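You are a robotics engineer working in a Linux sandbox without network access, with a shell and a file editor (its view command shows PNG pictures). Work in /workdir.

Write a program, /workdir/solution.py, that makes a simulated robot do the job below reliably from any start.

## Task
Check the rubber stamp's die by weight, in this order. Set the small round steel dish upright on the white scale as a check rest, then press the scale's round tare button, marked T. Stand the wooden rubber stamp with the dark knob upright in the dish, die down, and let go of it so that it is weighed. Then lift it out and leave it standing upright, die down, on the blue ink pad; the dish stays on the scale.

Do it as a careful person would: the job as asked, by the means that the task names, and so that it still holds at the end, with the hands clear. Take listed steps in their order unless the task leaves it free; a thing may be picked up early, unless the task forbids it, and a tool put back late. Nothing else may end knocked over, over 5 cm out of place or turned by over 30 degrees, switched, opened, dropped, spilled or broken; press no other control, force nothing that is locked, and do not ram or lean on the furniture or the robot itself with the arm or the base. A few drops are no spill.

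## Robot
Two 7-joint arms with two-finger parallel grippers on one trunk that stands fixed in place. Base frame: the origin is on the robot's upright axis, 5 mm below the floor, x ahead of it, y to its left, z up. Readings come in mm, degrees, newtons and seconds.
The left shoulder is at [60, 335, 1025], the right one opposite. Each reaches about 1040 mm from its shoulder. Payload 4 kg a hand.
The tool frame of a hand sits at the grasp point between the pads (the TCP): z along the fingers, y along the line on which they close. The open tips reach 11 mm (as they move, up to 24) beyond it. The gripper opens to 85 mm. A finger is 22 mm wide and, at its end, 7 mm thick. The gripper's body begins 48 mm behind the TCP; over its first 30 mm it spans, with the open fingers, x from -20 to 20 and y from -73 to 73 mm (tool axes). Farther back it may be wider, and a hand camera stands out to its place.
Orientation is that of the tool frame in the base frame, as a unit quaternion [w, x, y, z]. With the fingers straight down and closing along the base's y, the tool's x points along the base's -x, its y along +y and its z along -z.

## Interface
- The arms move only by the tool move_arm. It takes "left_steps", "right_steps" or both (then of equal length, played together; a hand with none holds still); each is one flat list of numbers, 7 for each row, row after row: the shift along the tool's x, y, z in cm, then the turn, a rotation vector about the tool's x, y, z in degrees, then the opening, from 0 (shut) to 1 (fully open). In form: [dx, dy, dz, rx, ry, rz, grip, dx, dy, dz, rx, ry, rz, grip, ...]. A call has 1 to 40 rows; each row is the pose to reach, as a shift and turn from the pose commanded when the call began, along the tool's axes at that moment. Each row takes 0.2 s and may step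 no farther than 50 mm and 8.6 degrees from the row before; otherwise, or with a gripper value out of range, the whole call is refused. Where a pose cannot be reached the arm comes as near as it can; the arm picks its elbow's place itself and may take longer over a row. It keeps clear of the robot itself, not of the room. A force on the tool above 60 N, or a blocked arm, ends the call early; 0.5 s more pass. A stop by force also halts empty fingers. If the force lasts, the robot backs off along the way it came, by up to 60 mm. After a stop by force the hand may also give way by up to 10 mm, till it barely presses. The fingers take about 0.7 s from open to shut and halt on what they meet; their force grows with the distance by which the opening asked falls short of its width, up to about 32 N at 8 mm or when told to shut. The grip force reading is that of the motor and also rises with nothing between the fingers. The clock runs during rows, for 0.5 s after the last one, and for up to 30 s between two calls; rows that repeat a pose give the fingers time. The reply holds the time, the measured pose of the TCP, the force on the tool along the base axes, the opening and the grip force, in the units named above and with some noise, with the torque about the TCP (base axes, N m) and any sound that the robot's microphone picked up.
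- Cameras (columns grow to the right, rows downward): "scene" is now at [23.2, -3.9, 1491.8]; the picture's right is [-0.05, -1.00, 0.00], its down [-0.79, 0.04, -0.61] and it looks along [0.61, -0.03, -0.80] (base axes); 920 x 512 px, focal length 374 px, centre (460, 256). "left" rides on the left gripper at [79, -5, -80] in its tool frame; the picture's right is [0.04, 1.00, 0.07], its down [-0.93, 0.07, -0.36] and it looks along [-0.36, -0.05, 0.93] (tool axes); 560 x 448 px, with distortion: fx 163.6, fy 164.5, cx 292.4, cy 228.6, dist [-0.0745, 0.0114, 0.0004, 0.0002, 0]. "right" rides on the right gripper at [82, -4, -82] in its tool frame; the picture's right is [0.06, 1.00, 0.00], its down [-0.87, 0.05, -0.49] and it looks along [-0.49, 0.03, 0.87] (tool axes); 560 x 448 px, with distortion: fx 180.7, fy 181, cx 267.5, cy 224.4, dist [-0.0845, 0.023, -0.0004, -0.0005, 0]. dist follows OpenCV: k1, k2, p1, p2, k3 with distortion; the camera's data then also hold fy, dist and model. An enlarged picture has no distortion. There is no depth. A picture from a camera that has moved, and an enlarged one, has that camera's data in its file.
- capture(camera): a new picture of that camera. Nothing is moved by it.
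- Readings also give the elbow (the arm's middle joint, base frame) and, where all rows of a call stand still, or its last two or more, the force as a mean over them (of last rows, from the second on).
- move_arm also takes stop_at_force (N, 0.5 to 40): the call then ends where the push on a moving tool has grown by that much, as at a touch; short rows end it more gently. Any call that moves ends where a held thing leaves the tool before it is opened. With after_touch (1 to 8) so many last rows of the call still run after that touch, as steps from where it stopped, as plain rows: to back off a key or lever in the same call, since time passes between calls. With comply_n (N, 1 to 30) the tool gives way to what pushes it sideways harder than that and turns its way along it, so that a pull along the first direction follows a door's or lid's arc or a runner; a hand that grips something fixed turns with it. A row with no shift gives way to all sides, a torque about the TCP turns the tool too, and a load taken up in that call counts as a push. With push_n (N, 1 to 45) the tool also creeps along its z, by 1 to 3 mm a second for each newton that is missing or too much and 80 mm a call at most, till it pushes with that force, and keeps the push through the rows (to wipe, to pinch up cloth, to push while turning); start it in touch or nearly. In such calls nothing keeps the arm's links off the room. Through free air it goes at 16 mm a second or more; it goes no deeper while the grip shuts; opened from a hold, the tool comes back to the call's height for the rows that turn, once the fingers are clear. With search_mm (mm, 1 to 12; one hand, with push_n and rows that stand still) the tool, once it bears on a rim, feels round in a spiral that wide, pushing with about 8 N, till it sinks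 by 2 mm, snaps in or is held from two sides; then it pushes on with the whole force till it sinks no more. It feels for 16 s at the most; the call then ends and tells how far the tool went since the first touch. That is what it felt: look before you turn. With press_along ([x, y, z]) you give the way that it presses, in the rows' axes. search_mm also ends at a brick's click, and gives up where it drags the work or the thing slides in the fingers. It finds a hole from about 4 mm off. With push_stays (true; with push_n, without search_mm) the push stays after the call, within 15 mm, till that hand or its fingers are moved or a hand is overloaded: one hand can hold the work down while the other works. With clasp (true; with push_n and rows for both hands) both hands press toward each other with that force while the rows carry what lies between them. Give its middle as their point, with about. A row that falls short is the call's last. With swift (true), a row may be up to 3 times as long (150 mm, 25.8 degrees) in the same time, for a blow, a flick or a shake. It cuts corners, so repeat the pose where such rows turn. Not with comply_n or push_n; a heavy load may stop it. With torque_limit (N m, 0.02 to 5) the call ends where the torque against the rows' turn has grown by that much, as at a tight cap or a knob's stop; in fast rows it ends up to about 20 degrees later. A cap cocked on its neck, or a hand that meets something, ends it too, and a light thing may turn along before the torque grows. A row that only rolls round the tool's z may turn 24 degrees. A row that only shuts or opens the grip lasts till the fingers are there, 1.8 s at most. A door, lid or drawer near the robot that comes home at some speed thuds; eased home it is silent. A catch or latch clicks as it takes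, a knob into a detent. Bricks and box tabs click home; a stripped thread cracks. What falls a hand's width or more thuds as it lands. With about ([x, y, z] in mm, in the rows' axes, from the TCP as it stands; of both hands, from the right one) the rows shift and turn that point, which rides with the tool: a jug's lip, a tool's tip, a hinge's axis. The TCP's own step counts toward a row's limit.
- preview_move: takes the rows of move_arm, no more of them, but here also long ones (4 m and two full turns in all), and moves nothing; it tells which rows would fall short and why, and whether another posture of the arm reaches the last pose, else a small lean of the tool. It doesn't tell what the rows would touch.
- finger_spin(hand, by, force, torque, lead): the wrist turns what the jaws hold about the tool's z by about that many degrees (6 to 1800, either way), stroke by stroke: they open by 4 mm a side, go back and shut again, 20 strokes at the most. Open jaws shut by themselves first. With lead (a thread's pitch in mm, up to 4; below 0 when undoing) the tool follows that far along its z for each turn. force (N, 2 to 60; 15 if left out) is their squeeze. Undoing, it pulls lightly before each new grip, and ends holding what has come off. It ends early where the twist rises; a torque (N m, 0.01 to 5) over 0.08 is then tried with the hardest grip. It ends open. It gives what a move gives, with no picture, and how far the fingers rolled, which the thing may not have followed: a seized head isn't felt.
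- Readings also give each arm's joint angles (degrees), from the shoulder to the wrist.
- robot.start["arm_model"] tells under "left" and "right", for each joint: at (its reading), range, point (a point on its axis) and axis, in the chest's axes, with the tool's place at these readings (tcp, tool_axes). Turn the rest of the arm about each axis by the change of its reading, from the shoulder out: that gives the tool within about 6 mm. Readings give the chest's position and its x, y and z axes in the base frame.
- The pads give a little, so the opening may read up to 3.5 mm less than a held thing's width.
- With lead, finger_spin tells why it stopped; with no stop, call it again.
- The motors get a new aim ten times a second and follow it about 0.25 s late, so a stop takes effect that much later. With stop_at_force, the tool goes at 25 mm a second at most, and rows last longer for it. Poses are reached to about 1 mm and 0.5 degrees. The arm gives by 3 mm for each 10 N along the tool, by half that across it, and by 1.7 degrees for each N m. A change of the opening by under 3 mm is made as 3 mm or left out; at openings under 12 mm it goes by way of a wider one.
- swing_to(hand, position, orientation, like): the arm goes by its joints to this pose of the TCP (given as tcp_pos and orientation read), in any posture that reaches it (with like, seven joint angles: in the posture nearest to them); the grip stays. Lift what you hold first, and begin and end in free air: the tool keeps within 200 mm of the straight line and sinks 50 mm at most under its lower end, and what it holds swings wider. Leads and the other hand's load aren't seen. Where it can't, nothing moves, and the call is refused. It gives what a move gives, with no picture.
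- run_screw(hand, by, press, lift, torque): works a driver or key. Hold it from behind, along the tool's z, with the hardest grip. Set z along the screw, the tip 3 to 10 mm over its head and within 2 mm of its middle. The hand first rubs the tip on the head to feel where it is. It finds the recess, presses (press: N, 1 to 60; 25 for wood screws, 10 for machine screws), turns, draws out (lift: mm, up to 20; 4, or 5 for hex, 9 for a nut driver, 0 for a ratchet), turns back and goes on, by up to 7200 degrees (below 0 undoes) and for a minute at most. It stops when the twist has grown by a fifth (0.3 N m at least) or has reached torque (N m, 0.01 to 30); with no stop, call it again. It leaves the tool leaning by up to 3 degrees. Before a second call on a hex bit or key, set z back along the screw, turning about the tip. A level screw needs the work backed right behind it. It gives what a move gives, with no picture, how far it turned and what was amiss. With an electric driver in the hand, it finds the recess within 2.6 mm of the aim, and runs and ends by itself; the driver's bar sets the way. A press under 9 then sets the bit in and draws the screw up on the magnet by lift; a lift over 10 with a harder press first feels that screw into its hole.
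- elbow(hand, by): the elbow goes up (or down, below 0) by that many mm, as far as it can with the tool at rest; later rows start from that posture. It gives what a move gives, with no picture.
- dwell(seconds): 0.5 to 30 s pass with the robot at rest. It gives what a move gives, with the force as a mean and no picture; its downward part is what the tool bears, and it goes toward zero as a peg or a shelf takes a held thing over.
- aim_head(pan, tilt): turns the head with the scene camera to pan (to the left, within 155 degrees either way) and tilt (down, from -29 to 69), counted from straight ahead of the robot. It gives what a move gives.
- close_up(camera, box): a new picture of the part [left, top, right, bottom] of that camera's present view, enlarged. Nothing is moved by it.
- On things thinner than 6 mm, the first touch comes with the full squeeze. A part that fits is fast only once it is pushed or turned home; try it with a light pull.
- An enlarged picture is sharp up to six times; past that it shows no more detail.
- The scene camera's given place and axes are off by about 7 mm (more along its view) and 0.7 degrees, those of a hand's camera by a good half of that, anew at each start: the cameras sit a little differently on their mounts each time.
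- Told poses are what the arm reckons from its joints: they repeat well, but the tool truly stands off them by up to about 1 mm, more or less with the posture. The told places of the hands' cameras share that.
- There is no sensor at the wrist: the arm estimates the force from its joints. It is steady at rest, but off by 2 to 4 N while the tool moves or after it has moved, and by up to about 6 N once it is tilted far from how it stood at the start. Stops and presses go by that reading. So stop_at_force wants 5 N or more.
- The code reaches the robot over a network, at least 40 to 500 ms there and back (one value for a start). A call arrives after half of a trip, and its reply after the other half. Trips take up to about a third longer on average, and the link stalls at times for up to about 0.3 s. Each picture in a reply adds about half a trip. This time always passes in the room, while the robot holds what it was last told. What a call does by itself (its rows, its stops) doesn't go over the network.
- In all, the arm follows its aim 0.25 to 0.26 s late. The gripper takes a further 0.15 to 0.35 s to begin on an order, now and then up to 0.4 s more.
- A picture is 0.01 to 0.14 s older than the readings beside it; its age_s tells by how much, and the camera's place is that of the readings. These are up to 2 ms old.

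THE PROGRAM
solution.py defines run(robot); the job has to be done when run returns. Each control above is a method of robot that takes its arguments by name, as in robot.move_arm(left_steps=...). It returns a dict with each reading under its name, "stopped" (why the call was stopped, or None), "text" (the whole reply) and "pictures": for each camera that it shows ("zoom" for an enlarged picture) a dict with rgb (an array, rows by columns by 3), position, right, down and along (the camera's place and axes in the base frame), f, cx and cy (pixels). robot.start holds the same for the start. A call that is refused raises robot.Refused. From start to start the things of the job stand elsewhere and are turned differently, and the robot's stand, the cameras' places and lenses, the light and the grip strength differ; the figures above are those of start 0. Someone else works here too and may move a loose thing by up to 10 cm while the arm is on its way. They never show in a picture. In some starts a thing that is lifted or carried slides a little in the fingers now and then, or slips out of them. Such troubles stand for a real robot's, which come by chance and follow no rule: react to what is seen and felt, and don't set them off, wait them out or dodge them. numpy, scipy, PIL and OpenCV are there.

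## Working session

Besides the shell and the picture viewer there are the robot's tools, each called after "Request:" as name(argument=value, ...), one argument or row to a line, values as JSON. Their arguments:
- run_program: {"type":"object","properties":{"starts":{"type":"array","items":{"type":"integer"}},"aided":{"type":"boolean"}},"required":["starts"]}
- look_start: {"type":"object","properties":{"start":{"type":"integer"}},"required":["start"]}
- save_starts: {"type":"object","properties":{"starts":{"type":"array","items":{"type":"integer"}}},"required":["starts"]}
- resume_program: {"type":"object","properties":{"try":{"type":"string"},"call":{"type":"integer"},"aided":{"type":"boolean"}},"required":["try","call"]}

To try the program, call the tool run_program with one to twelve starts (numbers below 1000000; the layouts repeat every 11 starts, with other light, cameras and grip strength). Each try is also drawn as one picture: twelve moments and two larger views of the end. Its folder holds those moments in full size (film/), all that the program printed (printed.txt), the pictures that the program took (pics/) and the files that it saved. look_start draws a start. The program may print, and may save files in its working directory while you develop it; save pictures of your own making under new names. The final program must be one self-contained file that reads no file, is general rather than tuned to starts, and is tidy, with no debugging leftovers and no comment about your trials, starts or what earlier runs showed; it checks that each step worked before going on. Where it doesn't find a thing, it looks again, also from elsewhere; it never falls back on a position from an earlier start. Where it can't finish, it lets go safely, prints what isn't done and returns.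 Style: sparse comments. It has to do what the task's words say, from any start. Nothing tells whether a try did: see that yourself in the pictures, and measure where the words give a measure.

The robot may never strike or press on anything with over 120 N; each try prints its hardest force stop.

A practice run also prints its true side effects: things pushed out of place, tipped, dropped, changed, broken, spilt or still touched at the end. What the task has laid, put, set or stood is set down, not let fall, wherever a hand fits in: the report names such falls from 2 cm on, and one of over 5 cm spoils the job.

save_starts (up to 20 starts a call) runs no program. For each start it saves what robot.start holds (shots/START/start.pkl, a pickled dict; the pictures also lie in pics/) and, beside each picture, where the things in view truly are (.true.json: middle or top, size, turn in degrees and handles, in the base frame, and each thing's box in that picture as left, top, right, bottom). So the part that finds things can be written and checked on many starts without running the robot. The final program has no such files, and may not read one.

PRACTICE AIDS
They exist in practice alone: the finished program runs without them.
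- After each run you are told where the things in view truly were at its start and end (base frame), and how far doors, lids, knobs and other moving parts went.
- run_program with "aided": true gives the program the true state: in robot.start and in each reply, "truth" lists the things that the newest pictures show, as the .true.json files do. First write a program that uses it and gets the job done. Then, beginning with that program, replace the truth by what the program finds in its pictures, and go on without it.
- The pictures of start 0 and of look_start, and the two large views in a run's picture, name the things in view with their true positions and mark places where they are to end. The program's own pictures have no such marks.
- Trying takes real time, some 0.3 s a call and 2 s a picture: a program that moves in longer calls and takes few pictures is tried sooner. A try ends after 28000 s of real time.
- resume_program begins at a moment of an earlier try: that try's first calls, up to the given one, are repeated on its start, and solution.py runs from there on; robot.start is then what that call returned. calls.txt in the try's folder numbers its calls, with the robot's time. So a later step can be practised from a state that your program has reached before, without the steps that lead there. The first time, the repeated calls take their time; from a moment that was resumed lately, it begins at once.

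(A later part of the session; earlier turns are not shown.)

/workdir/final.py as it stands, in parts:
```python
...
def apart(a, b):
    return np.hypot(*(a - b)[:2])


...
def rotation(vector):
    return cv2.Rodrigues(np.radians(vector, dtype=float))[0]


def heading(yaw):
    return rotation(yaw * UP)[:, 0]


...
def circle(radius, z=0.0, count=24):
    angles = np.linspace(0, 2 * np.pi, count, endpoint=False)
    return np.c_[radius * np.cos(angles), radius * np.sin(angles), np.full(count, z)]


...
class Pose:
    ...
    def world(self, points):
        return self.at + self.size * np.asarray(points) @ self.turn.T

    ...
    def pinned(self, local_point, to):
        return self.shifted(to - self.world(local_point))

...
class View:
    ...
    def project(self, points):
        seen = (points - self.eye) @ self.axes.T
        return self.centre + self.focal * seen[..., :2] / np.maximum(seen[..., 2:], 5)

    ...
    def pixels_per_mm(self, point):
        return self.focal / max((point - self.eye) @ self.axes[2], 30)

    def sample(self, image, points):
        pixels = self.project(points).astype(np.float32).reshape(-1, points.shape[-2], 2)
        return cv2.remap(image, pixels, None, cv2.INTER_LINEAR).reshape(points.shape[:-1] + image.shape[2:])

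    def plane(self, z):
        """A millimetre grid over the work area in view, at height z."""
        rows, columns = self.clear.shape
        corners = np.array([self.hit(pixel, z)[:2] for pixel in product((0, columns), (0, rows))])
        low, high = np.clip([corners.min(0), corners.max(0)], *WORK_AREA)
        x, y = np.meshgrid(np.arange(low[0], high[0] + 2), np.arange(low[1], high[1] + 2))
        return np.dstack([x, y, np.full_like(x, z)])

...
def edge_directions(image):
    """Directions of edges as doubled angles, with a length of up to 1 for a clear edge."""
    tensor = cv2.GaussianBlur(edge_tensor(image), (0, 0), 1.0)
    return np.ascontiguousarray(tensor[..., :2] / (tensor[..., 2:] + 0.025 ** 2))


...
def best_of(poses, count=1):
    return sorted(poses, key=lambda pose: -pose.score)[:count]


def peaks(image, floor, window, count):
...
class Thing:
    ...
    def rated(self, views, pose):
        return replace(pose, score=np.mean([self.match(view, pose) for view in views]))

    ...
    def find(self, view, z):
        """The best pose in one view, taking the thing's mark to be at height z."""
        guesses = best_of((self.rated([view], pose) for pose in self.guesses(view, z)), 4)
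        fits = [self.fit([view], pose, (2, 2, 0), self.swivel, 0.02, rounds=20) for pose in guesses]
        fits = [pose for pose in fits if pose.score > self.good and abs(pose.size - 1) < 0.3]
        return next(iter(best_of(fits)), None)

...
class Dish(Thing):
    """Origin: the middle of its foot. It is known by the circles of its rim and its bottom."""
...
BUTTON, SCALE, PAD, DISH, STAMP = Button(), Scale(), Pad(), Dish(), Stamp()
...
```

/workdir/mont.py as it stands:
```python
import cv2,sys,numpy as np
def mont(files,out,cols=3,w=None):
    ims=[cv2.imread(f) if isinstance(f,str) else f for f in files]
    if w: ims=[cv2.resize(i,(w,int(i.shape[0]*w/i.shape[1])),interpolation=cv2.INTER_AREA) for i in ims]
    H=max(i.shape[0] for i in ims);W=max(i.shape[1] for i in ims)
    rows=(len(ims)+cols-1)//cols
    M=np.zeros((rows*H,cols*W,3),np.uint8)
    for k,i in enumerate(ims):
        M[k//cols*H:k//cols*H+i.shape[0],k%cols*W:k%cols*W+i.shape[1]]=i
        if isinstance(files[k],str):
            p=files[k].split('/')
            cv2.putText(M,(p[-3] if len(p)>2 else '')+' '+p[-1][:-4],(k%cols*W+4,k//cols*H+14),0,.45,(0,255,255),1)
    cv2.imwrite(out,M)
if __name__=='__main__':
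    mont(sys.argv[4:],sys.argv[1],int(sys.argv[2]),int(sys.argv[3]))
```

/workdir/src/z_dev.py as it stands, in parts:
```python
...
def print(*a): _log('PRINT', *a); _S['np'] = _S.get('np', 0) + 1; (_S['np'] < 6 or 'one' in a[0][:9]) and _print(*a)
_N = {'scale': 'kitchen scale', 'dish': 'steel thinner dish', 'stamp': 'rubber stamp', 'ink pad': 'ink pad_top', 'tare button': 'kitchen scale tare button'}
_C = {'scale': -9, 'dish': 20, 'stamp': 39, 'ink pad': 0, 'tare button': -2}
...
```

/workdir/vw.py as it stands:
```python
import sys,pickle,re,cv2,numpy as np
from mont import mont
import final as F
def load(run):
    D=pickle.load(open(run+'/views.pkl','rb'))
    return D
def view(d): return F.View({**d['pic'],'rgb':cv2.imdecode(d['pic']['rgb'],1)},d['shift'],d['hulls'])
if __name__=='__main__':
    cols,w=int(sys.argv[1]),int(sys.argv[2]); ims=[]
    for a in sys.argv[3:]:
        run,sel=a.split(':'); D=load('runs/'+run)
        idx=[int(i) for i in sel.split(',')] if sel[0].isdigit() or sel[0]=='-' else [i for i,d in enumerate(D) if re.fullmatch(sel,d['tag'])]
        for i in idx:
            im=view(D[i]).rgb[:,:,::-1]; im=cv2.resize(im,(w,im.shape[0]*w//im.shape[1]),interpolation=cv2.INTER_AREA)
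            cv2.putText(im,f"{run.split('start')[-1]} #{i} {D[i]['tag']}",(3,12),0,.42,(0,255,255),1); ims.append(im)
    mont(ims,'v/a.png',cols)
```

```bash
cd /workdir && cat > t16.py <<'EOF'
import vw,final as F,numpy as np,time,sys,cv2
from final import *
from multiprocessing import Pool
V=[]
for r in ('014_start78','014_start89','014_start93','013_start80'):
    for i,e in enumerate(vw.load('runs/'+r)):
        t=e['truth']['steel thinner dish']
        if t['tilt']>5 and e['tag'].startswith(('inspect','survey')):
            v=vw.view(e); c=np.array(t['centre']); P=v.project(c+circle(50,20))
            if P.min()>0 and (P<v.clear.shape[::-1]).all() and v.sample(v.clear,c+circle(44,20)).mean()>0.7 and (e['hulls'] or v.eye[2]>1300): V.append((r,i,e,c,e['truth']['kitchen scale']['centre'][2]-9))
def one(a):
    r,i,e,c,b=a; v=vw.view(e); t0=time.time(); p=DISH.find(v,b+48)
    ok=p is not None and apart(p.world([0,0,20]),c)<20 and p.tilt>12
    return ok,(r[-2:],i,'S' if v.eye[2]>1300 else 'h',round(v.pixels_per_mm(c),1),p and (round(p.tilt),round(float(p.score),2),round(apart(p.at,c)))),time.time()-t0
if __name__=='__main__':
    with Pool(2) as p: R=p.map(one,V)
    print(sum(r[0] for r in R),len(R),np.mean([r[2] for r in R])); print([(r[1][0],r[1][1],r[1][2],float(r[1][3]),r[1][4]) for r in R if not r[0]])
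EOF
python t16.py; python vw.py 4 380 014_start93:25,28,30,31
```

```text
30 58 0.9492046627505072
[('78', 18, 'h', 0.7, None), ('78', 19, 'h', 1.1, None), ('89', 20, 'h', 0.9, None), ('89', 22, 'h', 1.2, None), ('93', 18, 'h', 0.7, None), ('93', 19, 'h', 1.1, None), ('93', 24, 'h', 2.7, None), ('93', 25, 'h', 1.0, None), ('93', 28, 'h', 1.0, None), ('93', 29, 'S', 0.4, None), ('93', 30, 'S', 1.1, None), ('93', 31, 'S', 1.1, None), ('93', 33, 'S', 0.4, None), ('93', 34, 'S', 1.1, None), ('93', 35, 'S', 1.2, None), ('93', 37, 'S', 0.4, None), ('93', 39, 'S', 1.1, None), ('93', 40, 'S', 1.0, None), ('93', 69, 'h', 0.9, (6, 0.56, 8)), ('93', 73, 'h', 1.0, None), ('93', 76, 'h', 1.0, None), ('93', 80, 'h', 2.7, None), ('93', 81, 'h', 1.0, None), ('93', 84, 'h', 1.0, None), ('93', 89, 'h', 0.8, None), ('93', 91, 'h', 0.8, None), ('93', 92, 'h', 1.2, None), ('93', 93, 'h', 1.1, None)]
```

View /workdir/v/a.png

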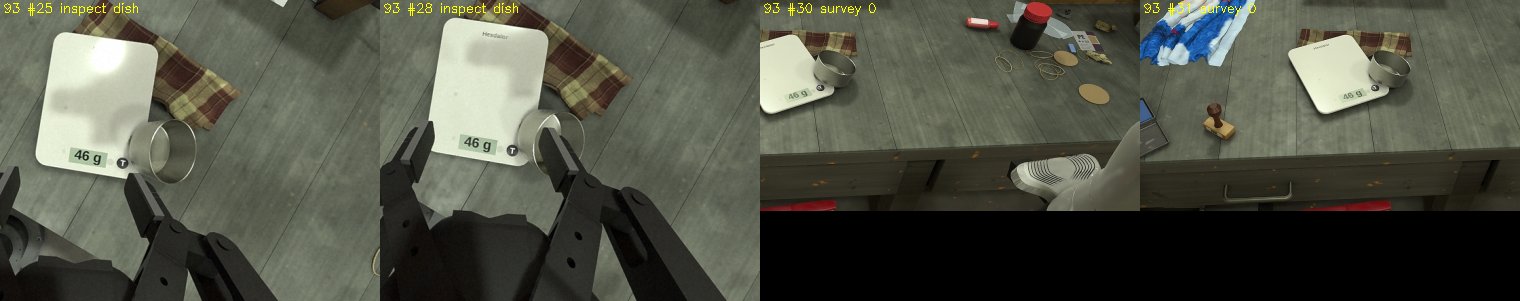

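```bash
cd /workdir && cat > t17.py <<'EOF'
from t16 import *
import t16
def g_ell(self, view, z):
    grid = view.plane(z)
    grain = edge_directions(view.sample(view.light, grid)) * view.sample(view.clear, grid)[..., None]
    y, x = np.mgrid[-60:61, -60:61]
    angle = 2 * np.arctan2(y, x)
    tips = [lean * heading(yaw) for lean, yaw in product((9, 17, 25), range(0, 360, 30))]
    def votes(radius):
        ring = np.exp(-((np.hypot(x, y) - radius) / W) ** 2)
        return (cv2.filter2D(grain[..., 0], -1, np.cos(angle) * ring / ring.sum())
                + cv2.filter2D(grain[..., 1], -1, np.sin(angle) * ring / ring.sum()))
    sizes = np.arange(0.88, 1.13, 0.03)
    circles = np.dstack([votes(size*self.radius) for size in sizes])
    for cell in peaks(circles.max(2), 0.15, 9, 6):
        yield Pose(grid[cell], size=sizes[circles[cell].argmax()]).pinned(self.mark, grid[cell])
    ovals = np.max([votes(self.radius*(1+s*(1+np.cos(angle-ph)))) for s in SQ for ph in np.radians(range(0,360,45))],0)
    for cell in peaks(np.maximum(ovals,circles.max(2)), 0.15, 5, 6):
        yield from best_of(self.rated([view], Pose(grid[cell], rotation(tip)).pinned(self.mark, grid[cell])) for tip in tips)
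if __name__=='__main__':
    V[:]=[a for a in V if a[2]['tag']!='inspect scale' and not (a[2]['tag'].startswith('survey') and a[2]['pic']['f']<450)]
    for name,W,SQ in (('old',0,0),('ell',1.5,(-.15,-.1,-.05,.05,.1)),('ell',2,(-.14,-.07,.07))):
        if name!='old': Dish.guesses=g_ell
        with Pool(2) as p: R=p.map(one,V)
        print(name,W,sum(r[0] for r in R),len(R),np.mean([r[2] for r in R])); print([(r[1][0],r[1][1],r[1][2],r[1][4]) for r in R if not r[0]])
EOF
python t17.py
```

```text
old 0 19 31 0.8458005228350239
[('89', 22, 'h', None), ('93', 24, 'h', None), ('93', 25, 'h', None), ('93', 28, 'h', None), ('93', 30, 'S', None), ('93', 31, 'S', None), ('93', 34, 'S', None), ('93', 35, 'S', None), ('93', 39, 'S', None), ('93', 40, 'S', None), ('93', 80, 'h', None), ('93', 93, 'h', None)]
ell 1.5 31 31 1.9537511871707054
[]
ell 2 31 31 1.5210027694702148
[]
```

```bash
cd /workdir && cat build.sh && cat ed.py && cat src/a_vision.py
```

```text
#!/bin/sh
cd /workdir
cat src/a_vision.py src/b_job.py > final.py
case "$1" in dev) cat final.py src/z_dev.py > solution.py;; drop) cat final.py src/z_dev.py src/z_drop.py > solution.py;; *) cp final.py solution.py;; esac
python -c "import solution" && wc -l final.py
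python lint.py
class Ed:
    def __init__(s,p): s.p=p; s.s=open(p).read()
    def rep(s,a,b):
        assert s.s.count(a)==1,(a,s.s.count(a)); s.s=s.s.replace(a,b); s.save()
    def cut(s,a,b,new):
        assert s.s.count(a)==1,(a,s.s.count(a)); i=s.s.index(a); j=s.s.index(b,i+1); s.s=s.s[:i]+new+s.s[j:]; s.save()
    def save(s): open(s.p,'w').write(s.s)
A=Ed('/workdir/src/a_vision.py'); B=Ed('/workdir/src/b_job.py'); Z=Ed('/workdir/src/z_dev.py')
"""Tare a steel dish on the scale, weigh the rubber stamp in it, and stand the stamp on the ink pad.

Lengths are in mm and angles in degrees, in the base frame unless said otherwise.
"""
from contextlib import contextmanager
from dataclasses import dataclass, field, replace
from functools import cached_property
from itertools import product

import cv2
import numpy as np
from scipy import ndimage
from scipy.spatial.transform import Rotation

UP = np.array([0.0, 0.0, 1.0])
WORK_AREA = np.array([[380.0, -850.0], [1050.0, 850.0]])
FULL_OPENING = 85.0
FINGERS_DOWN = np.diag([1.0, -1.0, -1.0])
YAWS = range(-180, 180, 15)
USUAL_BENCH_HEIGHT = 750.0
TRAVEL_HEIGHT = 150.0
MAX_SETBACKS = 16


class Setback(Exception):
    """A step went wrong in a way that another attempt may mend."""


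# Geometry

def wrap(angle, period=360):
    return (angle + period / 2) % period - period / 2


def ramp(value, low, high):
    return np.clip((value - low) / (high - low), 0, 1)


def unit(vector):
    return vector / np.linalg.norm(vector, axis=-1, keepdims=True)


def apart(a, b):
    return np.hypot(*(a - b)[:2])


def bearing(vector):
    return np.degrees(np.arctan2(vector[1], vector[0]))


def rotation(vector):
    return cv2.Rodrigues(np.radians(vector, dtype=float))[0]


def heading(yaw):
    return rotation(yaw * UP)[:, 0]


def attitude(yaw, lean, roll=0.0):
    """Fingers down but leaning ahead along yaw, with the hand camera on that side."""
    return rotation((0, 0, yaw)) @ rotation((0, -lean, 0)) @ rotation((roll, 0, 0)) @ FINGERS_DOWN


def attitude_angles(turn):
    return Rotation.from_matrix(turn @ FINGERS_DOWN).as_euler("ZYX", degrees=True) * [1, -1, 1]


def circle(radius, z=0.0, count=24):
    angles = np.linspace(0, 2 * np.pi, count, endpoint=False)
    return np.c_[radius * np.cos(angles), radius * np.sin(angles), np.full(count, z)]


def box(xs, ys, zs):
    return np.array(list(product(xs, ys, zs)), float)


def rectangle(half_x, half_y, corner):
    """Points along the straight sides of a rounded rectangle, and their outward normals."""
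    along = np.linspace(-1, 1, 20)
    ends = box((-half_x, half_x), along * (half_y - corner), [0])
    sides = box(along * (half_x - corner), (-half_y, half_y), [0])
    return np.r_[ends, sides], unit(np.r_[ends * [1, 0, 0], sides * [0, 1, 0]])


@dataclass(frozen=True, eq=False)
class Pose:
    at: np.ndarray
    turn: np.ndarray = field(default_factory=lambda: np.eye(3))
    size: float = 1.0
    score: float = 0.0

    @property
    def yaw(self):
        return bearing(self.turn[:, 0])

    @property
    def tilt(self):
        return np.degrees(np.arccos(np.clip(self.turn[2, 2], -1, 1)))

    def world(self, points):
        return self.at + self.size * np.asarray(points) @ self.turn.T

    def local(self, points):
        return (points - self.at) @ self.turn / self.size

    def is_near(self, other, distance):
        return np.linalg.norm(self.at - other.at) < distance and np.allclose(self.turn, other.turn, atol=0.2)

    def shifted(self, by):
        return replace(self, at=self.at + by)

    def at_height(self, z):
        return self.shifted((z - self.at[2]) * UP)

    def pinned(self, local_point, to):
        return self.shifted(to - self.world(local_point))

    def levelled(self, local_point):
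        """This pose set upright about a point, if it leans no more than a fit may err."""
        upright = replace(self, turn=rotation(self.yaw * UP)).pinned(local_point, self.world(local_point))
        return upright if self.tilt < 5 else self

    def carried(self, old, new):
        """This pose after riding along with a frame that went from old to new."""
        return replace(self, at=new.world(old.local(self.at)), turn=new.turn @ old.turn.T @ self.turn)


def path(start, end, step):
    """Tool poses from start to end that never roll the wrist round its back."""
    first, last = attitude_angles(start.turn), attitude_angles(end.turn)
    count = int(max(np.linalg.norm(end.at - start.at) / step, abs(last - first).sum() / 4)) + 2
    return [Pose(at, attitude(*angles))
            for at, angles in zip(np.linspace(start.at, end.at, count), np.linspace(first, last, count))]


def finger_reach(opening):
    return 24 - 13 * (max(opening - 10, 0) / 75) ** 2


def finger_hulls(opening):
    """Convex parts of both fingers, in the tool frame."""
    y, z = opening / 2, finger_reach(opening)
    finger = [box((-11, 11), (y, y + 7), (z - 38, z)),
              box((-12, 12), (y + 2, y + 12), (z - 45, z - 8)),
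              np.r_[box((-19, 19), (y, y + 28), [z - 38]), box((-20, 20), (0, 62 + y / 4), [-62])]]
    return finger + [part * [1, -1, 1] for part in finger]


def hand_outline(opening):
    """Points on the fingers, the camera and the wrist, in the tool frame."""
    camera = box((55, 105), (-28, 28), (-105, -62))
    return np.vstack([*finger_hulls(opening), camera, *(circle(48, z, 8) for z in range(-90, -350, -50))])


# Seeing

class View:
    """An undistorted picture with its camera; the given convex hulls hide parts of it."""

    def __init__(self, picture, shift=(0, 0, 0), hulls=()):
        self.rgb = picture["rgb"]
        self.axes = np.array([picture[key] for key in ("right", "down", "along")])
        self.eye = picture["position"] + shift @ self.axes
        self.focal = picture["f"]
        self.centre = np.array([picture["cx"], picture["cy"]]) - 0.5
        hidden = np.zeros(self.rgb.shape[:2], np.uint8)
        for hull in hulls:
            fill_hull(hidden, self.project(hull), 1)
        self.clear = 1 - cv2.dilate(hidden, np.ones((9, 9))).astype(np.float32)

    def project(self, points):
        seen = (points - self.eye) @ self.axes.T
        return self.centre + self.focal * seen[..., :2] / np.maximum(seen[..., 2:], 5)

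    def hit(self, pixel, z):
        ray = np.append((np.asarray(pixel) - self.centre) / self.focal, 1) @ self.axes
        return self.eye + ray * (z - self.eye[2]) / min(ray[2], -0.05)

    def pixels_per_mm(self, point):
        return self.focal / max((point - self.eye) @ self.axes[2], 30)

    def sample(self, image, points):
        pixels = self.project(points).astype(np.float32).reshape(-1, points.shape[-2], 2)
        return cv2.remap(image, pixels, None, cv2.INTER_LINEAR).reshape(points.shape[:-1] + image.shape[2:])

    def plane(self, z):
        """A millimetre grid over the work area in view, at height z."""
        rows, columns = self.clear.shape
        corners = np.array([self.hit(pixel, z)[:2] for pixel in product((0, columns), (0, rows))])
        low, high = np.clip([corners.min(0), corners.max(0)], *WORK_AREA)
        x, y = np.meshgrid(np.arange(low[0], high[0] + 2), np.arange(low[1], high[1] + 2))
        return np.dstack([x, y, np.full_like(x, z)])

    @cached_property
    def logs(self):
        return np.log(cv2.GaussianBlur(self.rgb.astype(np.float32), (0, 0), 0.9) + 6)

    @cached_property
    def light(self):
        return self.logs.mean(2)

    @cached_property
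    def tint(self):
        """Red over green and green over blue, with the greys in view as white balance."""
        tint = -np.diff(self.logs)
        grey = (self.light >= np.percentile(self.light, 40)) & (np.linalg.norm(tint, axis=2) < 0.35)
        return cv2.split(tint - np.median(tint[grey], 0) if grey.any() else tint)

    @cached_property
    def blue(self):
        red, yellow = self.tint
        return ramp(-yellow, 0.05, 0.45) * ramp(red, -0.8, -0.6)

    @cached_property
    def woods(self):
        """How far each pixel looks like pale wood, and how far like dark red wood."""
        red, yellow = self.tint
        paler = ramp(yellow - 0.55 * red - 0.15 * ramp(-self.light, -4.5, -3.8), -0.03, 0.03)
        return (paler * ramp(red, 0.07, 0.14) * ramp(yellow, 0.1, 0.18) * self.clear,
                (1 - paler) * ramp(red, 0.12, 0.26) * ramp(yellow, -0.18, -0.08) * self.clear)

    @cached_property
    def grain(self):
        return edge_directions(self.light)

    def mean_in_sight(self, values, points):
        weights = self.sample(self.clear, points)
        return float(values @ weights / max(weights.sum(), 0.3 * len(weights)))

    def contrast(self, image, points, normals, widths):
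        """How well the image steps down across an outline, from -1 to 1."""
        steps = np.reshape(widths, (-1, 1, 1)) * normals
        inner, outer = self.sample(image, np.array([points - steps, points + steps]))
        return self.mean_in_sight(np.tanh((inner - outer) / 0.5).mean(0), points)


def edge_tensor(image):
    dx, dy = (cv2.Sobel(image, cv2.CV_32F, *order, scale=1 / 8) for order in ((1, 0), (0, 1)))
    return cv2.merge([dx * dx - dy * dy, 2 * dx * dy, dx * dx + dy * dy])


def edge_directions(image):
    """Directions of edges as doubled angles, with a length of up to 1 for a clear edge."""
    tensor = cv2.GaussianBlur(edge_tensor(image), (0, 0), 1.0)
    return np.ascontiguousarray(tensor[..., :2] / (tensor[..., 2:] + 0.025 ** 2))


def fill_hull(image, pixels, value):
    cv2.fillConvexPoly(image, cv2.convexHull(np.round(pixels * 16).astype(np.int32)), value, shift=4)


def climb(score, spread, rounds=30, crowd=24):
    """Maximise score from zero on by an evolution strategy with the given first step sizes."""
    random = np.random.default_rng(0)
    mean, shape = np.zeros(len(spread)), np.eye(len(spread))
    best = score(mean), mean
    for _ in range(rounds):
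        steps = random.standard_normal((crowd, len(spread))) @ np.linalg.cholesky(shape).T
        scores = np.array([score((mean + step) * spread) for step in steps])
        elite = steps[np.argsort(-scores)[:crowd // 4]]
        if scores.max() > best[0]:
            best = scores.max(), (mean + elite[0]) * spread
        shape = 0.6 * shape + 0.35 * elite.T @ elite / len(elite)
        mean = mean + elite.mean(0)
    return best


def best_of(poses, count=1):
    return sorted(poses, key=lambda pose: -pose.score)[:count]


def peaks(image, floor, window, count):
    rows, columns = np.nonzero((image > floor) & (image == ndimage.maximum_filter(image, window)))
    kept = []
    for i in np.argsort(-image[rows, columns]):
        if all(np.hypot(rows[i] - row, columns[i] - column) > window / 2 for row, column in kept):
            kept.append((rows[i], columns[i]))
    return kept[:count]


def oblongs(mask, grid, half):
    """Poses of the blobs in a top view that are about as large and square as the given oblong."""
    mask = cv2.morphologyEx(mask.astype(np.uint8), cv2.MORPH_OPEN, np.ones((3, 3)))
    for contour in cv2.findContours(mask, cv2.RETR_EXTERNAL, cv2.CHAIN_APPROX_SIMPLE)[0]:
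        middle, sides, yaw = cv2.minAreaRect(contour)
        if (sides[0] > sides[1]) != (half[0] > half[1]):
            sides, yaw = sides[::-1], yaw + 90
        sizes = np.array(sides) / 2 / half
        if np.all(abs(sizes - 1) < 0.3) and np.ptp(sizes) < 0.2 and cv2.contourArea(contour) > 0.4 * np.prod(sides):
            yield Pose(grid[0, 0] + [*middle, 0], rotation(yaw * UP), sizes.mean())


class Thing:
    """A model that is fitted to views. Subclasses give guesses(view, z) and match(view, pose)."""
    mark = np.zeros(3)
    swivel = (0, 0, 1)
    good = 0.5

    def middle(self, pose):
        return pose.world(self.mark / 2)

    def hulls(self, pose):
        return [pose.world(part) for part in self.parts]

    def lowest(self, pose):
        return np.vstack(self.hulls(pose))[:, 2].min()

    def settled(self, pose, bench):
        """The measured pose, with its height mended by what is known of the bench."""
        return pose

    def laid(self, pose, spot):
        """The pose shifted so that the thing rests over the spot."""
        return pose.shifted(spot - np.append(self.middle(pose)[:2], self.lowest(pose)))

    def rated(self, views, pose):
        return replace(pose, score=np.mean([self.match(view, pose) for view in views]))

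    def fit(self, views, pose, shift, swivel=(0, 0, 0), growth=0.0, rounds=30):
        def varied(change):
            turned = Pose(pose.at, rotation(change[3:6]) @ pose.turn, pose.size * np.exp(change[6]))
            return turned.pinned(self.mark, pose.world(self.mark) + change[:3])

        score, change = climb(lambda change: self.rated(views, varied(change)).score,
                              np.array([*shift, *swivel, growth]), rounds)
        return replace(varied(change), score=score)

    def find(self, view, z):
        """The best pose in one view, taking the thing's mark to be at height z."""
        guesses = best_of((self.rated([view], pose) for pose in self.guesses(view, z)), 4)
        fits = [self.fit([view], pose, (2, 2, 0), self.swivel, 0.02, rounds=20) for pose in guesses]
        fits = [pose for pose in fits if pose.score > self.good and abs(pose.size - 1) < 0.3]
        return next(iter(best_of(fits)), None)

    def triangulate(self, views, poses):
        """Slide the poses found in single views along their rays until one fits all views as well."""
        guess, = best_of(self.rated(views, Pose(view.eye + (pose.at - view.eye) * size / pose.size, pose.turn, size))
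                         for view, pose in zip(views, poses) for size in np.arange(0.86, 1.15, 0.01))
        pose = self.fit(views, guess, (1, 1, 2), self.swivel, 0.01, rounds=40)
        agreed = all(self.match(view, pose) > single.score - 0.17 for view, single in zip(views, poses))
        return pose if agreed and pose.score > self.good and abs(pose.size - 1) < 0.11 else None


class Button(Thing):
    """Origin: the middle of its face."""
    name = "tare button"
    extent = 15
    outline = circle(9, -1)

    def match(self, view, pose):
        return -view.contrast(view.light, pose.world(self.outline), circle(1) @ pose.turn.T, (0.7, 2))


class Scale(Thing):
    """Origin: the middle of its top; the display reads along x."""
    name = "scale"
    height = 18
    half = np.array([85, 110])
    extent = 140
    seat, leeway, room = np.array([0, 8, 0]), 28, 50
    button = np.array([55, -86.5, 3])
    display = np.array([0, -86.5, 0])
    outline, normals = rectangle(*half, corner=20)

    def guesses(self, view, z):
        grid = view.plane(z)
        light = view.sample(view.light, grid)
        for drop in (0.25, 0.4, 0.55, 0.7):
            for pose in oblongs(light > np.percentile(light, 99) - drop, grid, self.half):
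                yield max(pose, replace(pose, turn=rotation(180 * UP) @ pose.turn),
                          key=lambda turned: self.button_darkness(view, turned))

    def button_darkness(self, view, pose):
        spot, around = (pose.world(self.button + circle(radius)) for radius in (6, 15))
        if view.sample(view.clear, spot).mean() < 0.8:
            return 0.25
        return np.median(view.sample(view.light, around)) - view.sample(view.light, spot).mean()

    def match(self, view, pose):
        edges = view.contrast(view.light, pose.world(self.outline), self.normals @ pose.turn.T, (1, 2, 5))
        return 0.8 * edges + 0.2 * BUTTON.match(view, replace(pose, at=pose.world(self.button)))

    def covers(self, pose, points, margin):
        return np.all(abs(pose.local(points)[:, :2]) < self.half + margin, 1)

    def shows_zero(self, view, pose):
        """Whether the display reads "0 g"; None where glare or something in the way hides it."""
        step = 0.25
        x, y = np.meshgrid(np.arange(-27, 27, step), np.arange(12, -11, -step))
        window = pose.world(self.display + np.dstack([x, y, 0 * x]))
        ink = 1 - np.exp(-cv2.morphologyEx(view.sample(view.light, window), cv2.MORPH_BLACKHAT, np.ones((25, 25))))
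        if view.sample(view.clear, window).min() < 0.5 or ink.max() < 0.25:
            return None
        marks = ink > np.maximum(0.55 * ndimage.maximum_filter(ink, 15), 0.3 * ink.max())
        spans = [span for span, in ndimage.find_objects(ndimage.label(marks.sum(0) * step > 1.5)[0])]
        whole = all(marks[:, span].any(1).sum() * step > 12 for span in spans)
        if len(spans) < 2 or not whole or abs(x[0, spans[0].start] + x[0, spans[-1].stop - 1]) > 6:
            return None
        digit = marks[:, spans[0]]
        holes, count = ndimage.label(ndimage.binary_fill_holes(digit) & ~digit)
        return bool(len(spans) == 2 and count == 1 and holes.any(1).sum() * step > 8)


class Pad(Thing):
    """Origin: the middle of the blue felt, which is longest along x."""
    name = "ink pad"
    height = 14
    half = np.array([52, 31.5])
    extent = 65
    seat, leeway = np.zeros(3), 14
    outline, normals = rectangle(*half, corner=4)
    good = 0.6

    def guesses(self, view, z):
        grid = view.plane(z)
        return oblongs(view.sample(view.blue, grid) > 0.5, grid, self.half)

    def match(self, view, pose):
        return view.contrast(view.blue, pose.world(self.outline), self.normals @ pose.turn.T, (0.7, 1.5, 4))

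    def covers(self, pose, points, margin):
        return np.all(abs(pose.local(points)[:, :2]) < self.half + 4 + margin, 1)

    def settled(self, pose, bench):
        return pose.at_height(bench + self.height)


class Dish(Thing):
    """Origin: the middle of its foot. It is known by the circles of its rim and its bottom."""
    name = "dish"
    height = 40
    radius = 44
    extent = 55
    seat, leeway = 3.5 * UP, 14
    gape, widths, clearance = 38, (1.5, 11), 20
    mark = height * UP
    outward, rim, floor, foot = circle(1, 0, 90), circle(radius, height, 90), circle(41, 4, 90), circle(42.5, 1, 90)
    parts = [np.r_[circle(radius + 2), circle(radius + 2, height)]]
    swivel = (3, 3, 0)
    good = 0.55

    def guesses(self, view, z):
        grid = view.plane(z)
        grain = edge_directions(view.sample(view.light, grid)) * view.sample(view.clear, grid)[..., None]
        y, x = np.mgrid[-55:56, -55:56]
        angle = 2 * np.arctan2(y, x)
        sizes = np.arange(0.88, 1.13, 0.03)
        votes = []
        for size in sizes:
            ring = np.exp(-((np.hypot(x, y) - size * self.radius) / 1.5) ** 2)
            votes.append(cv2.filter2D(grain[..., 0], -1, np.cos(angle) * ring / ring.sum())
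                         + cv2.filter2D(grain[..., 1], -1, np.sin(angle) * ring / ring.sum()))
        votes = np.dstack(votes)
        tips = [lean * heading(yaw) for lean, yaw in product((9, 17, 25), range(0, 360, 30))]
        for cell in peaks(votes.max(2), 0.15, 9, 6):
            level = Pose(grid[cell], size=sizes[votes[cell].argmax()]).pinned(self.mark, grid[cell])
            tipped = (replace(level, turn=rotation(tip)).pinned(self.mark, grid[cell]) for tip in tips)
            yield level
            yield from best_of(self.rated([view], pose) for pose in tipped)

    def match(self, view, pose):
        eye = pose.local(view.eye)
        outside = self.outward @ eye > self.radius
        mouth = self.floor + (eye - self.floor) * self.height / eye[2]
        inside = np.linalg.norm(mouth[:, :2], axis=1) < self.radius - 2
        lower = np.r_[self.floor[inside], self.foot[outside]]
        return 0.65 * self.on_edge(view, pose, self.rim) + 0.35 * self.on_edge(view, pose, lower)

    def on_edge(self, view, pose, points):
        """How well edges in the view run round the dish's axis at the given points."""
        outward = unit(points * [1, 1, 0])
        band = pose.world(points + np.reshape((0, -1, 1), (-1, 1, 1)) * outward)
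        dx, dy = unit(view.project(pose.world(points + np.cross(UP, outward))) - view.project(band[0])).T
        grain = view.sample(view.grain, band).mean(0)
        return view.mean_in_sight(grain[:, 0] * (dy * dy - dx * dx) - grain[:, 1] * 2 * dx * dy, band[0])

    def covers(self, pose, points, margin):
        return np.linalg.norm(pose.local(points)[:, :2], axis=1) < self.radius + 1 + margin

    def grasps(self, pose):
        """Pinches of the wall, each with a cost."""
        for yaw, lean, side in product(YAWS, (15, 30, 45), (-1, 1)):
            turn = attitude(yaw, lean)
            pinch = pose.world(side * self.radius * turn[:, 1] + (self.height - 7) * UP)
            yield Pose(pinch, pose.turn @ turn).pinned((0, 0, 10), pinch), 0


class Stamp(Thing):
    """Origin: the middle of its die, which is longest along x. Its mark is the middle of the knob."""
    name = "stamp"
    height = 64
    extent = 50
    gape, widths, clearance = 56, (21, 33), 15
    mark = height * UP
    block = box((-31, 31), (-15, 15), (3.5, 18))
    die = box((-30, 30), (-14, 14), (0, 3.5))
    label = box((-26, 26), [15], (4.5, 17))
    rings = [circle(radius, z, 16) for radius, z in ((8.5, 18), (5.7, 30), (6, 46), (12.8, 58), (13.8, 69), (7, 78))]
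    handle = [np.vstack(rings[:2]), np.vstack(rings[1:3]), np.vstack(rings[2:])]
    parts = [block, die, *handle]
    # Ways it can come to rest, standing, lying or propped up, with the knob's height in each.
    rests = [((0, 0, 0), 64), ((45, 0, 0), 60), ((70, 0, 0), 35), ((90, 0, 0), 14), ((112, 0, 0), 10),
             ((0, 65, 0), 55), ((0, 107, 0), 10)]
    swivel = (4, 4, 5)
    good = 0.6

    def guesses(self, view, z):
        pale, dark = view.woods
        zoom = view.pixels_per_mm(view.hit(np.array(dark.shape[::-1]) / 2, z))
        blobs = cv2.GaussianBlur(dark, (0, 0), 7 * zoom) - cv2.GaussianBlur(dark, (0, 0), 14 * zoom)
        blobs *= cv2.blur(pale, (int(160 * zoom),) * 2) > 0.005
        for (row, column), (tip, height) in product(peaks(blobs, 0.15, int(20 * zoom), 6), self.rests):
            knob = view.hit((column, row), z - self.height + height)
            poses = (Pose(knob, rotation(yaw * UP) @ rotation(tip)) for yaw in range(0, 360, 12))
            yield from best_of(self.rated([view], pose.pinned(self.mark, knob)) for pose in poses)

    def match(self, view, pose):
        """Draw the model and compare its colours and its outline with the view."""
        dark, pale, either = 3, 2, 1
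        eye = pose.local(view.eye)
        base = [(self.block, pale)] + [(self.label * [1, np.sign(eye[1]), 1], either)] * int(abs(eye[1]) > 15)
        handle = [(part, dark) for part in self.handle] + [(self.rings[-1], either)] * int(eye[2] > 78)
        parts = [(self.die, dark)] + base + handle if eye[2] > 10 else handle + base + [(self.die, dark)]
        outlines = [view.project(pose.world(part)) for part, _ in parts]
        band = int(6 * view.pixels_per_mm(pose.at)) + 1
        pixels = np.vstack(outlines)
        low, high = np.clip([pixels.min(0) - band, pixels.max(0) + band], 0, view.clear.shape[::-1]).astype(int)
        if np.any(high - low < 4 * band):
            return 0.0
        crop = np.s_[low[1]:high[1], low[0]:high[0]]
        clear = view.clear[crop]
        drawn = np.zeros(clear.shape, np.uint8)
        for outline, (_, colour) in zip(outlines, parts):
            fill_hull(drawn, outline - low, colour)
        woods = [wood[crop] for wood in view.woods]
        fringe = (cv2.dilate(drawn, np.ones((2 * band + 1,) * 2, np.uint8)) > 0) & (drawn == 0)
        spill = np.mean([wood[fringe].sum() for wood in woods])
        colours = np.mean([wood[drawn == colour].sum() / (clear[drawn == colour].sum() + spill + 1)
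                           for wood, colour in zip(woods, (pale, dark))])
        edges = edge_tensor(cv2.GaussianBlur(np.float32(drawn > 0), (0, 0), 1.2)) * clear[..., None]
        outline = (edges[..., :2] * view.grain[crop]).sum() / (edges[..., 2].sum() + 1)
        return float(0.6 * colours + 0.4 * outline)

    def settled(self, pose, bench):
        return pose.shifted(max(bench - self.lowest(pose), 0) * UP)

    def grasps(self, pose):
        """Grips across the knob, each with a cost that favours the deeper ones."""
        knob = pose.world(self.mark)
        yaws = YAWS if pose.tilt < 10 else bearing(pose.turn[:, 2]) + np.array([0, 180])
        for yaw, lean, depth in product(yaws, range(-30, 61, 10), (5, 11, 17)):
            yield Pose(knob, attitude(yaw, lean)).pinned((0, 0, depth), knob), (depth - 5) / 10


BUTTON, SCALE, PAD, DISH, STAMP = Button(), Scale(), Pad(), Dish(), Stamp()


def finger_edges(tool, opening):
    """Points on edges of the fingers that face the hand camera, and normals toward their darker sides."""
    # Each edge as two ends and a normal, given outward of the pad and beyond the tip.
    edges = [((1.8, -24), (1.8, -2), (-1, 0)), ((7, -24), (7, -10), (1, 0)), ((11.2, -24), (11.2, -15), (-1, 0)),
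             ((7.6, -8), (9.4, -8), (0, -1)), ((0.3, 0), (1.4, 0), (0, -1))]
    points = np.vstack([np.linspace((11, *a), (11, *b), 8) for a, b, _ in edges])
    points += [0, opening / 2, finger_reach(opening) - 2.5]
    normals = np.repeat([(0, *darker) for _, _, darker in edges], 8, 0)
    return tool.world(np.r_[points, points * [1, -1, 1]]), np.r_[normals, normals * [1, -1, 1]] @ tool.turn.T


def camera_error(sightings):
    """How far a hand camera sits off its told place, along its own axes, judged by views of finger edges."""
    def score(shift):
        return sum(view.contrast(view.light, points - shift @ view.axes, normals, (0.4, 0.9, 1.8))
                   for view, points, normals in sightings)

    rough = max(box(range(-9, 10), range(-9, 10), range(-18, 19, 2)), key=score)
    return rough + climb(lambda change: score(rough + change), np.array([0.5, 0.5, 1]))[1]
```

```bash
cd /workdir && cat t17.py && cat t16.py
```

```text
from t16 import *
import t16
def g_ell(self, view, z):
    grid = view.plane(z)
    grain = edge_directions(view.sample(view.light, grid)) * view.sample(view.clear, grid)[..., None]
    y, x = np.mgrid[-60:61, -60:61]
    angle = 2 * np.arctan2(y, x)
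    tips = [lean * heading(yaw) for lean, yaw in product((9, 17, 25), range(0, 360, 30))]
    def votes(radius):
        ring = np.exp(-((np.hypot(x, y) - radius) / W) ** 2)
        return (cv2.filter2D(grain[..., 0], -1, np.cos(angle) * ring / ring.sum())
                + cv2.filter2D(grain[..., 1], -1, np.sin(angle) * ring / ring.sum()))
    sizes = np.arange(0.88, 1.13, 0.03)
    circles = np.dstack([votes(size*self.radius) for size in sizes])
    for cell in peaks(circles.max(2), 0.15, 9, 6):
        yield Pose(grid[cell], size=sizes[circles[cell].argmax()]).pinned(self.mark, grid[cell])
    ovals = np.max([votes(self.radius*(1+s*(1+np.cos(angle-ph)))) for s in SQ for ph in np.radians(range(0,360,45))],0)
    for cell in peaks(np.maximum(ovals,circles.max(2)), 0.15, 5, 6):
        yield from best_of(self.rated([view], Pose(grid[cell], rotation(tip)).pinned(self.mark, grid[cell])) for tip in tips)
if __name__=='__main__':
    V[:]=[a for a in V if a[2]['tag']!='inspect scale' and not (a[2]['tag'].startswith('survey') and a[2]['pic']['f']<450)]
    for name,W,SQ in (('old',0,0),('ell',1.5,(-.15,-.1,-.05,.05,.1)),('ell',2,(-.14,-.07,.07))):
        if name!='old': Dish.guesses=g_ell
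        with Pool(2) as p: R=p.map(one,V)
        print(name,W,sum(r[0] for r in R),len(R),np.mean([r[2] for r in R])); print([(r[1][0],r[1][1],r[1][2],r[1][4]) for r in R if not r[0]])
import vw,final as F,numpy as np,time,sys,cv2
from final import *
from multiprocessing import Pool
V=[]
for r in ('014_start78','014_start89','014_start93','013_start80'):
    for i,e in enumerate(vw.load('runs/'+r)):
        t=e['truth']['steel thinner dish']
        if t['tilt']>5 and e['tag'].startswith(('inspect','survey')):
            v=vw.view(e); c=np.array(t['centre']); P=v.project(c+circle(50,20))
            if P.min()>0 and (P<v.clear.shape[::-1]).all() and v.sample(v.clear,c+circle(44,20)).mean()>0.7 and (e['hulls'] or v.eye[2]>1300): V.append((r,i,e,c,e['truth']['kitchen scale']['centre'][2]-9))
def one(a):
    r,i,e,c,b=a; v=vw.view(e); t0=time.time(); p=DISH.find(v,b+48)
    ok=p is not None and apart(p.world([0,0,20]),c)<20 and p.tilt>12
    return ok,(r[-2:],i,'S' if v.eye[2]>1300 else 'h',round(v.pixels_per_mm(c),1),p and (round(p.tilt),round(float(p.score),2),round(apart(p.at,c)))),time.time()-t0
if __name__=='__main__':
    with Pool(2) as p: R=p.map(one,V)
    print(sum(r[0] for r in R),len(R),np.mean([r[2] for r in R])); print([(r[1][0],r[1][1],r[1][2],float(r[1][3]),r[1][4]) for r in R if not r[0]])
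```

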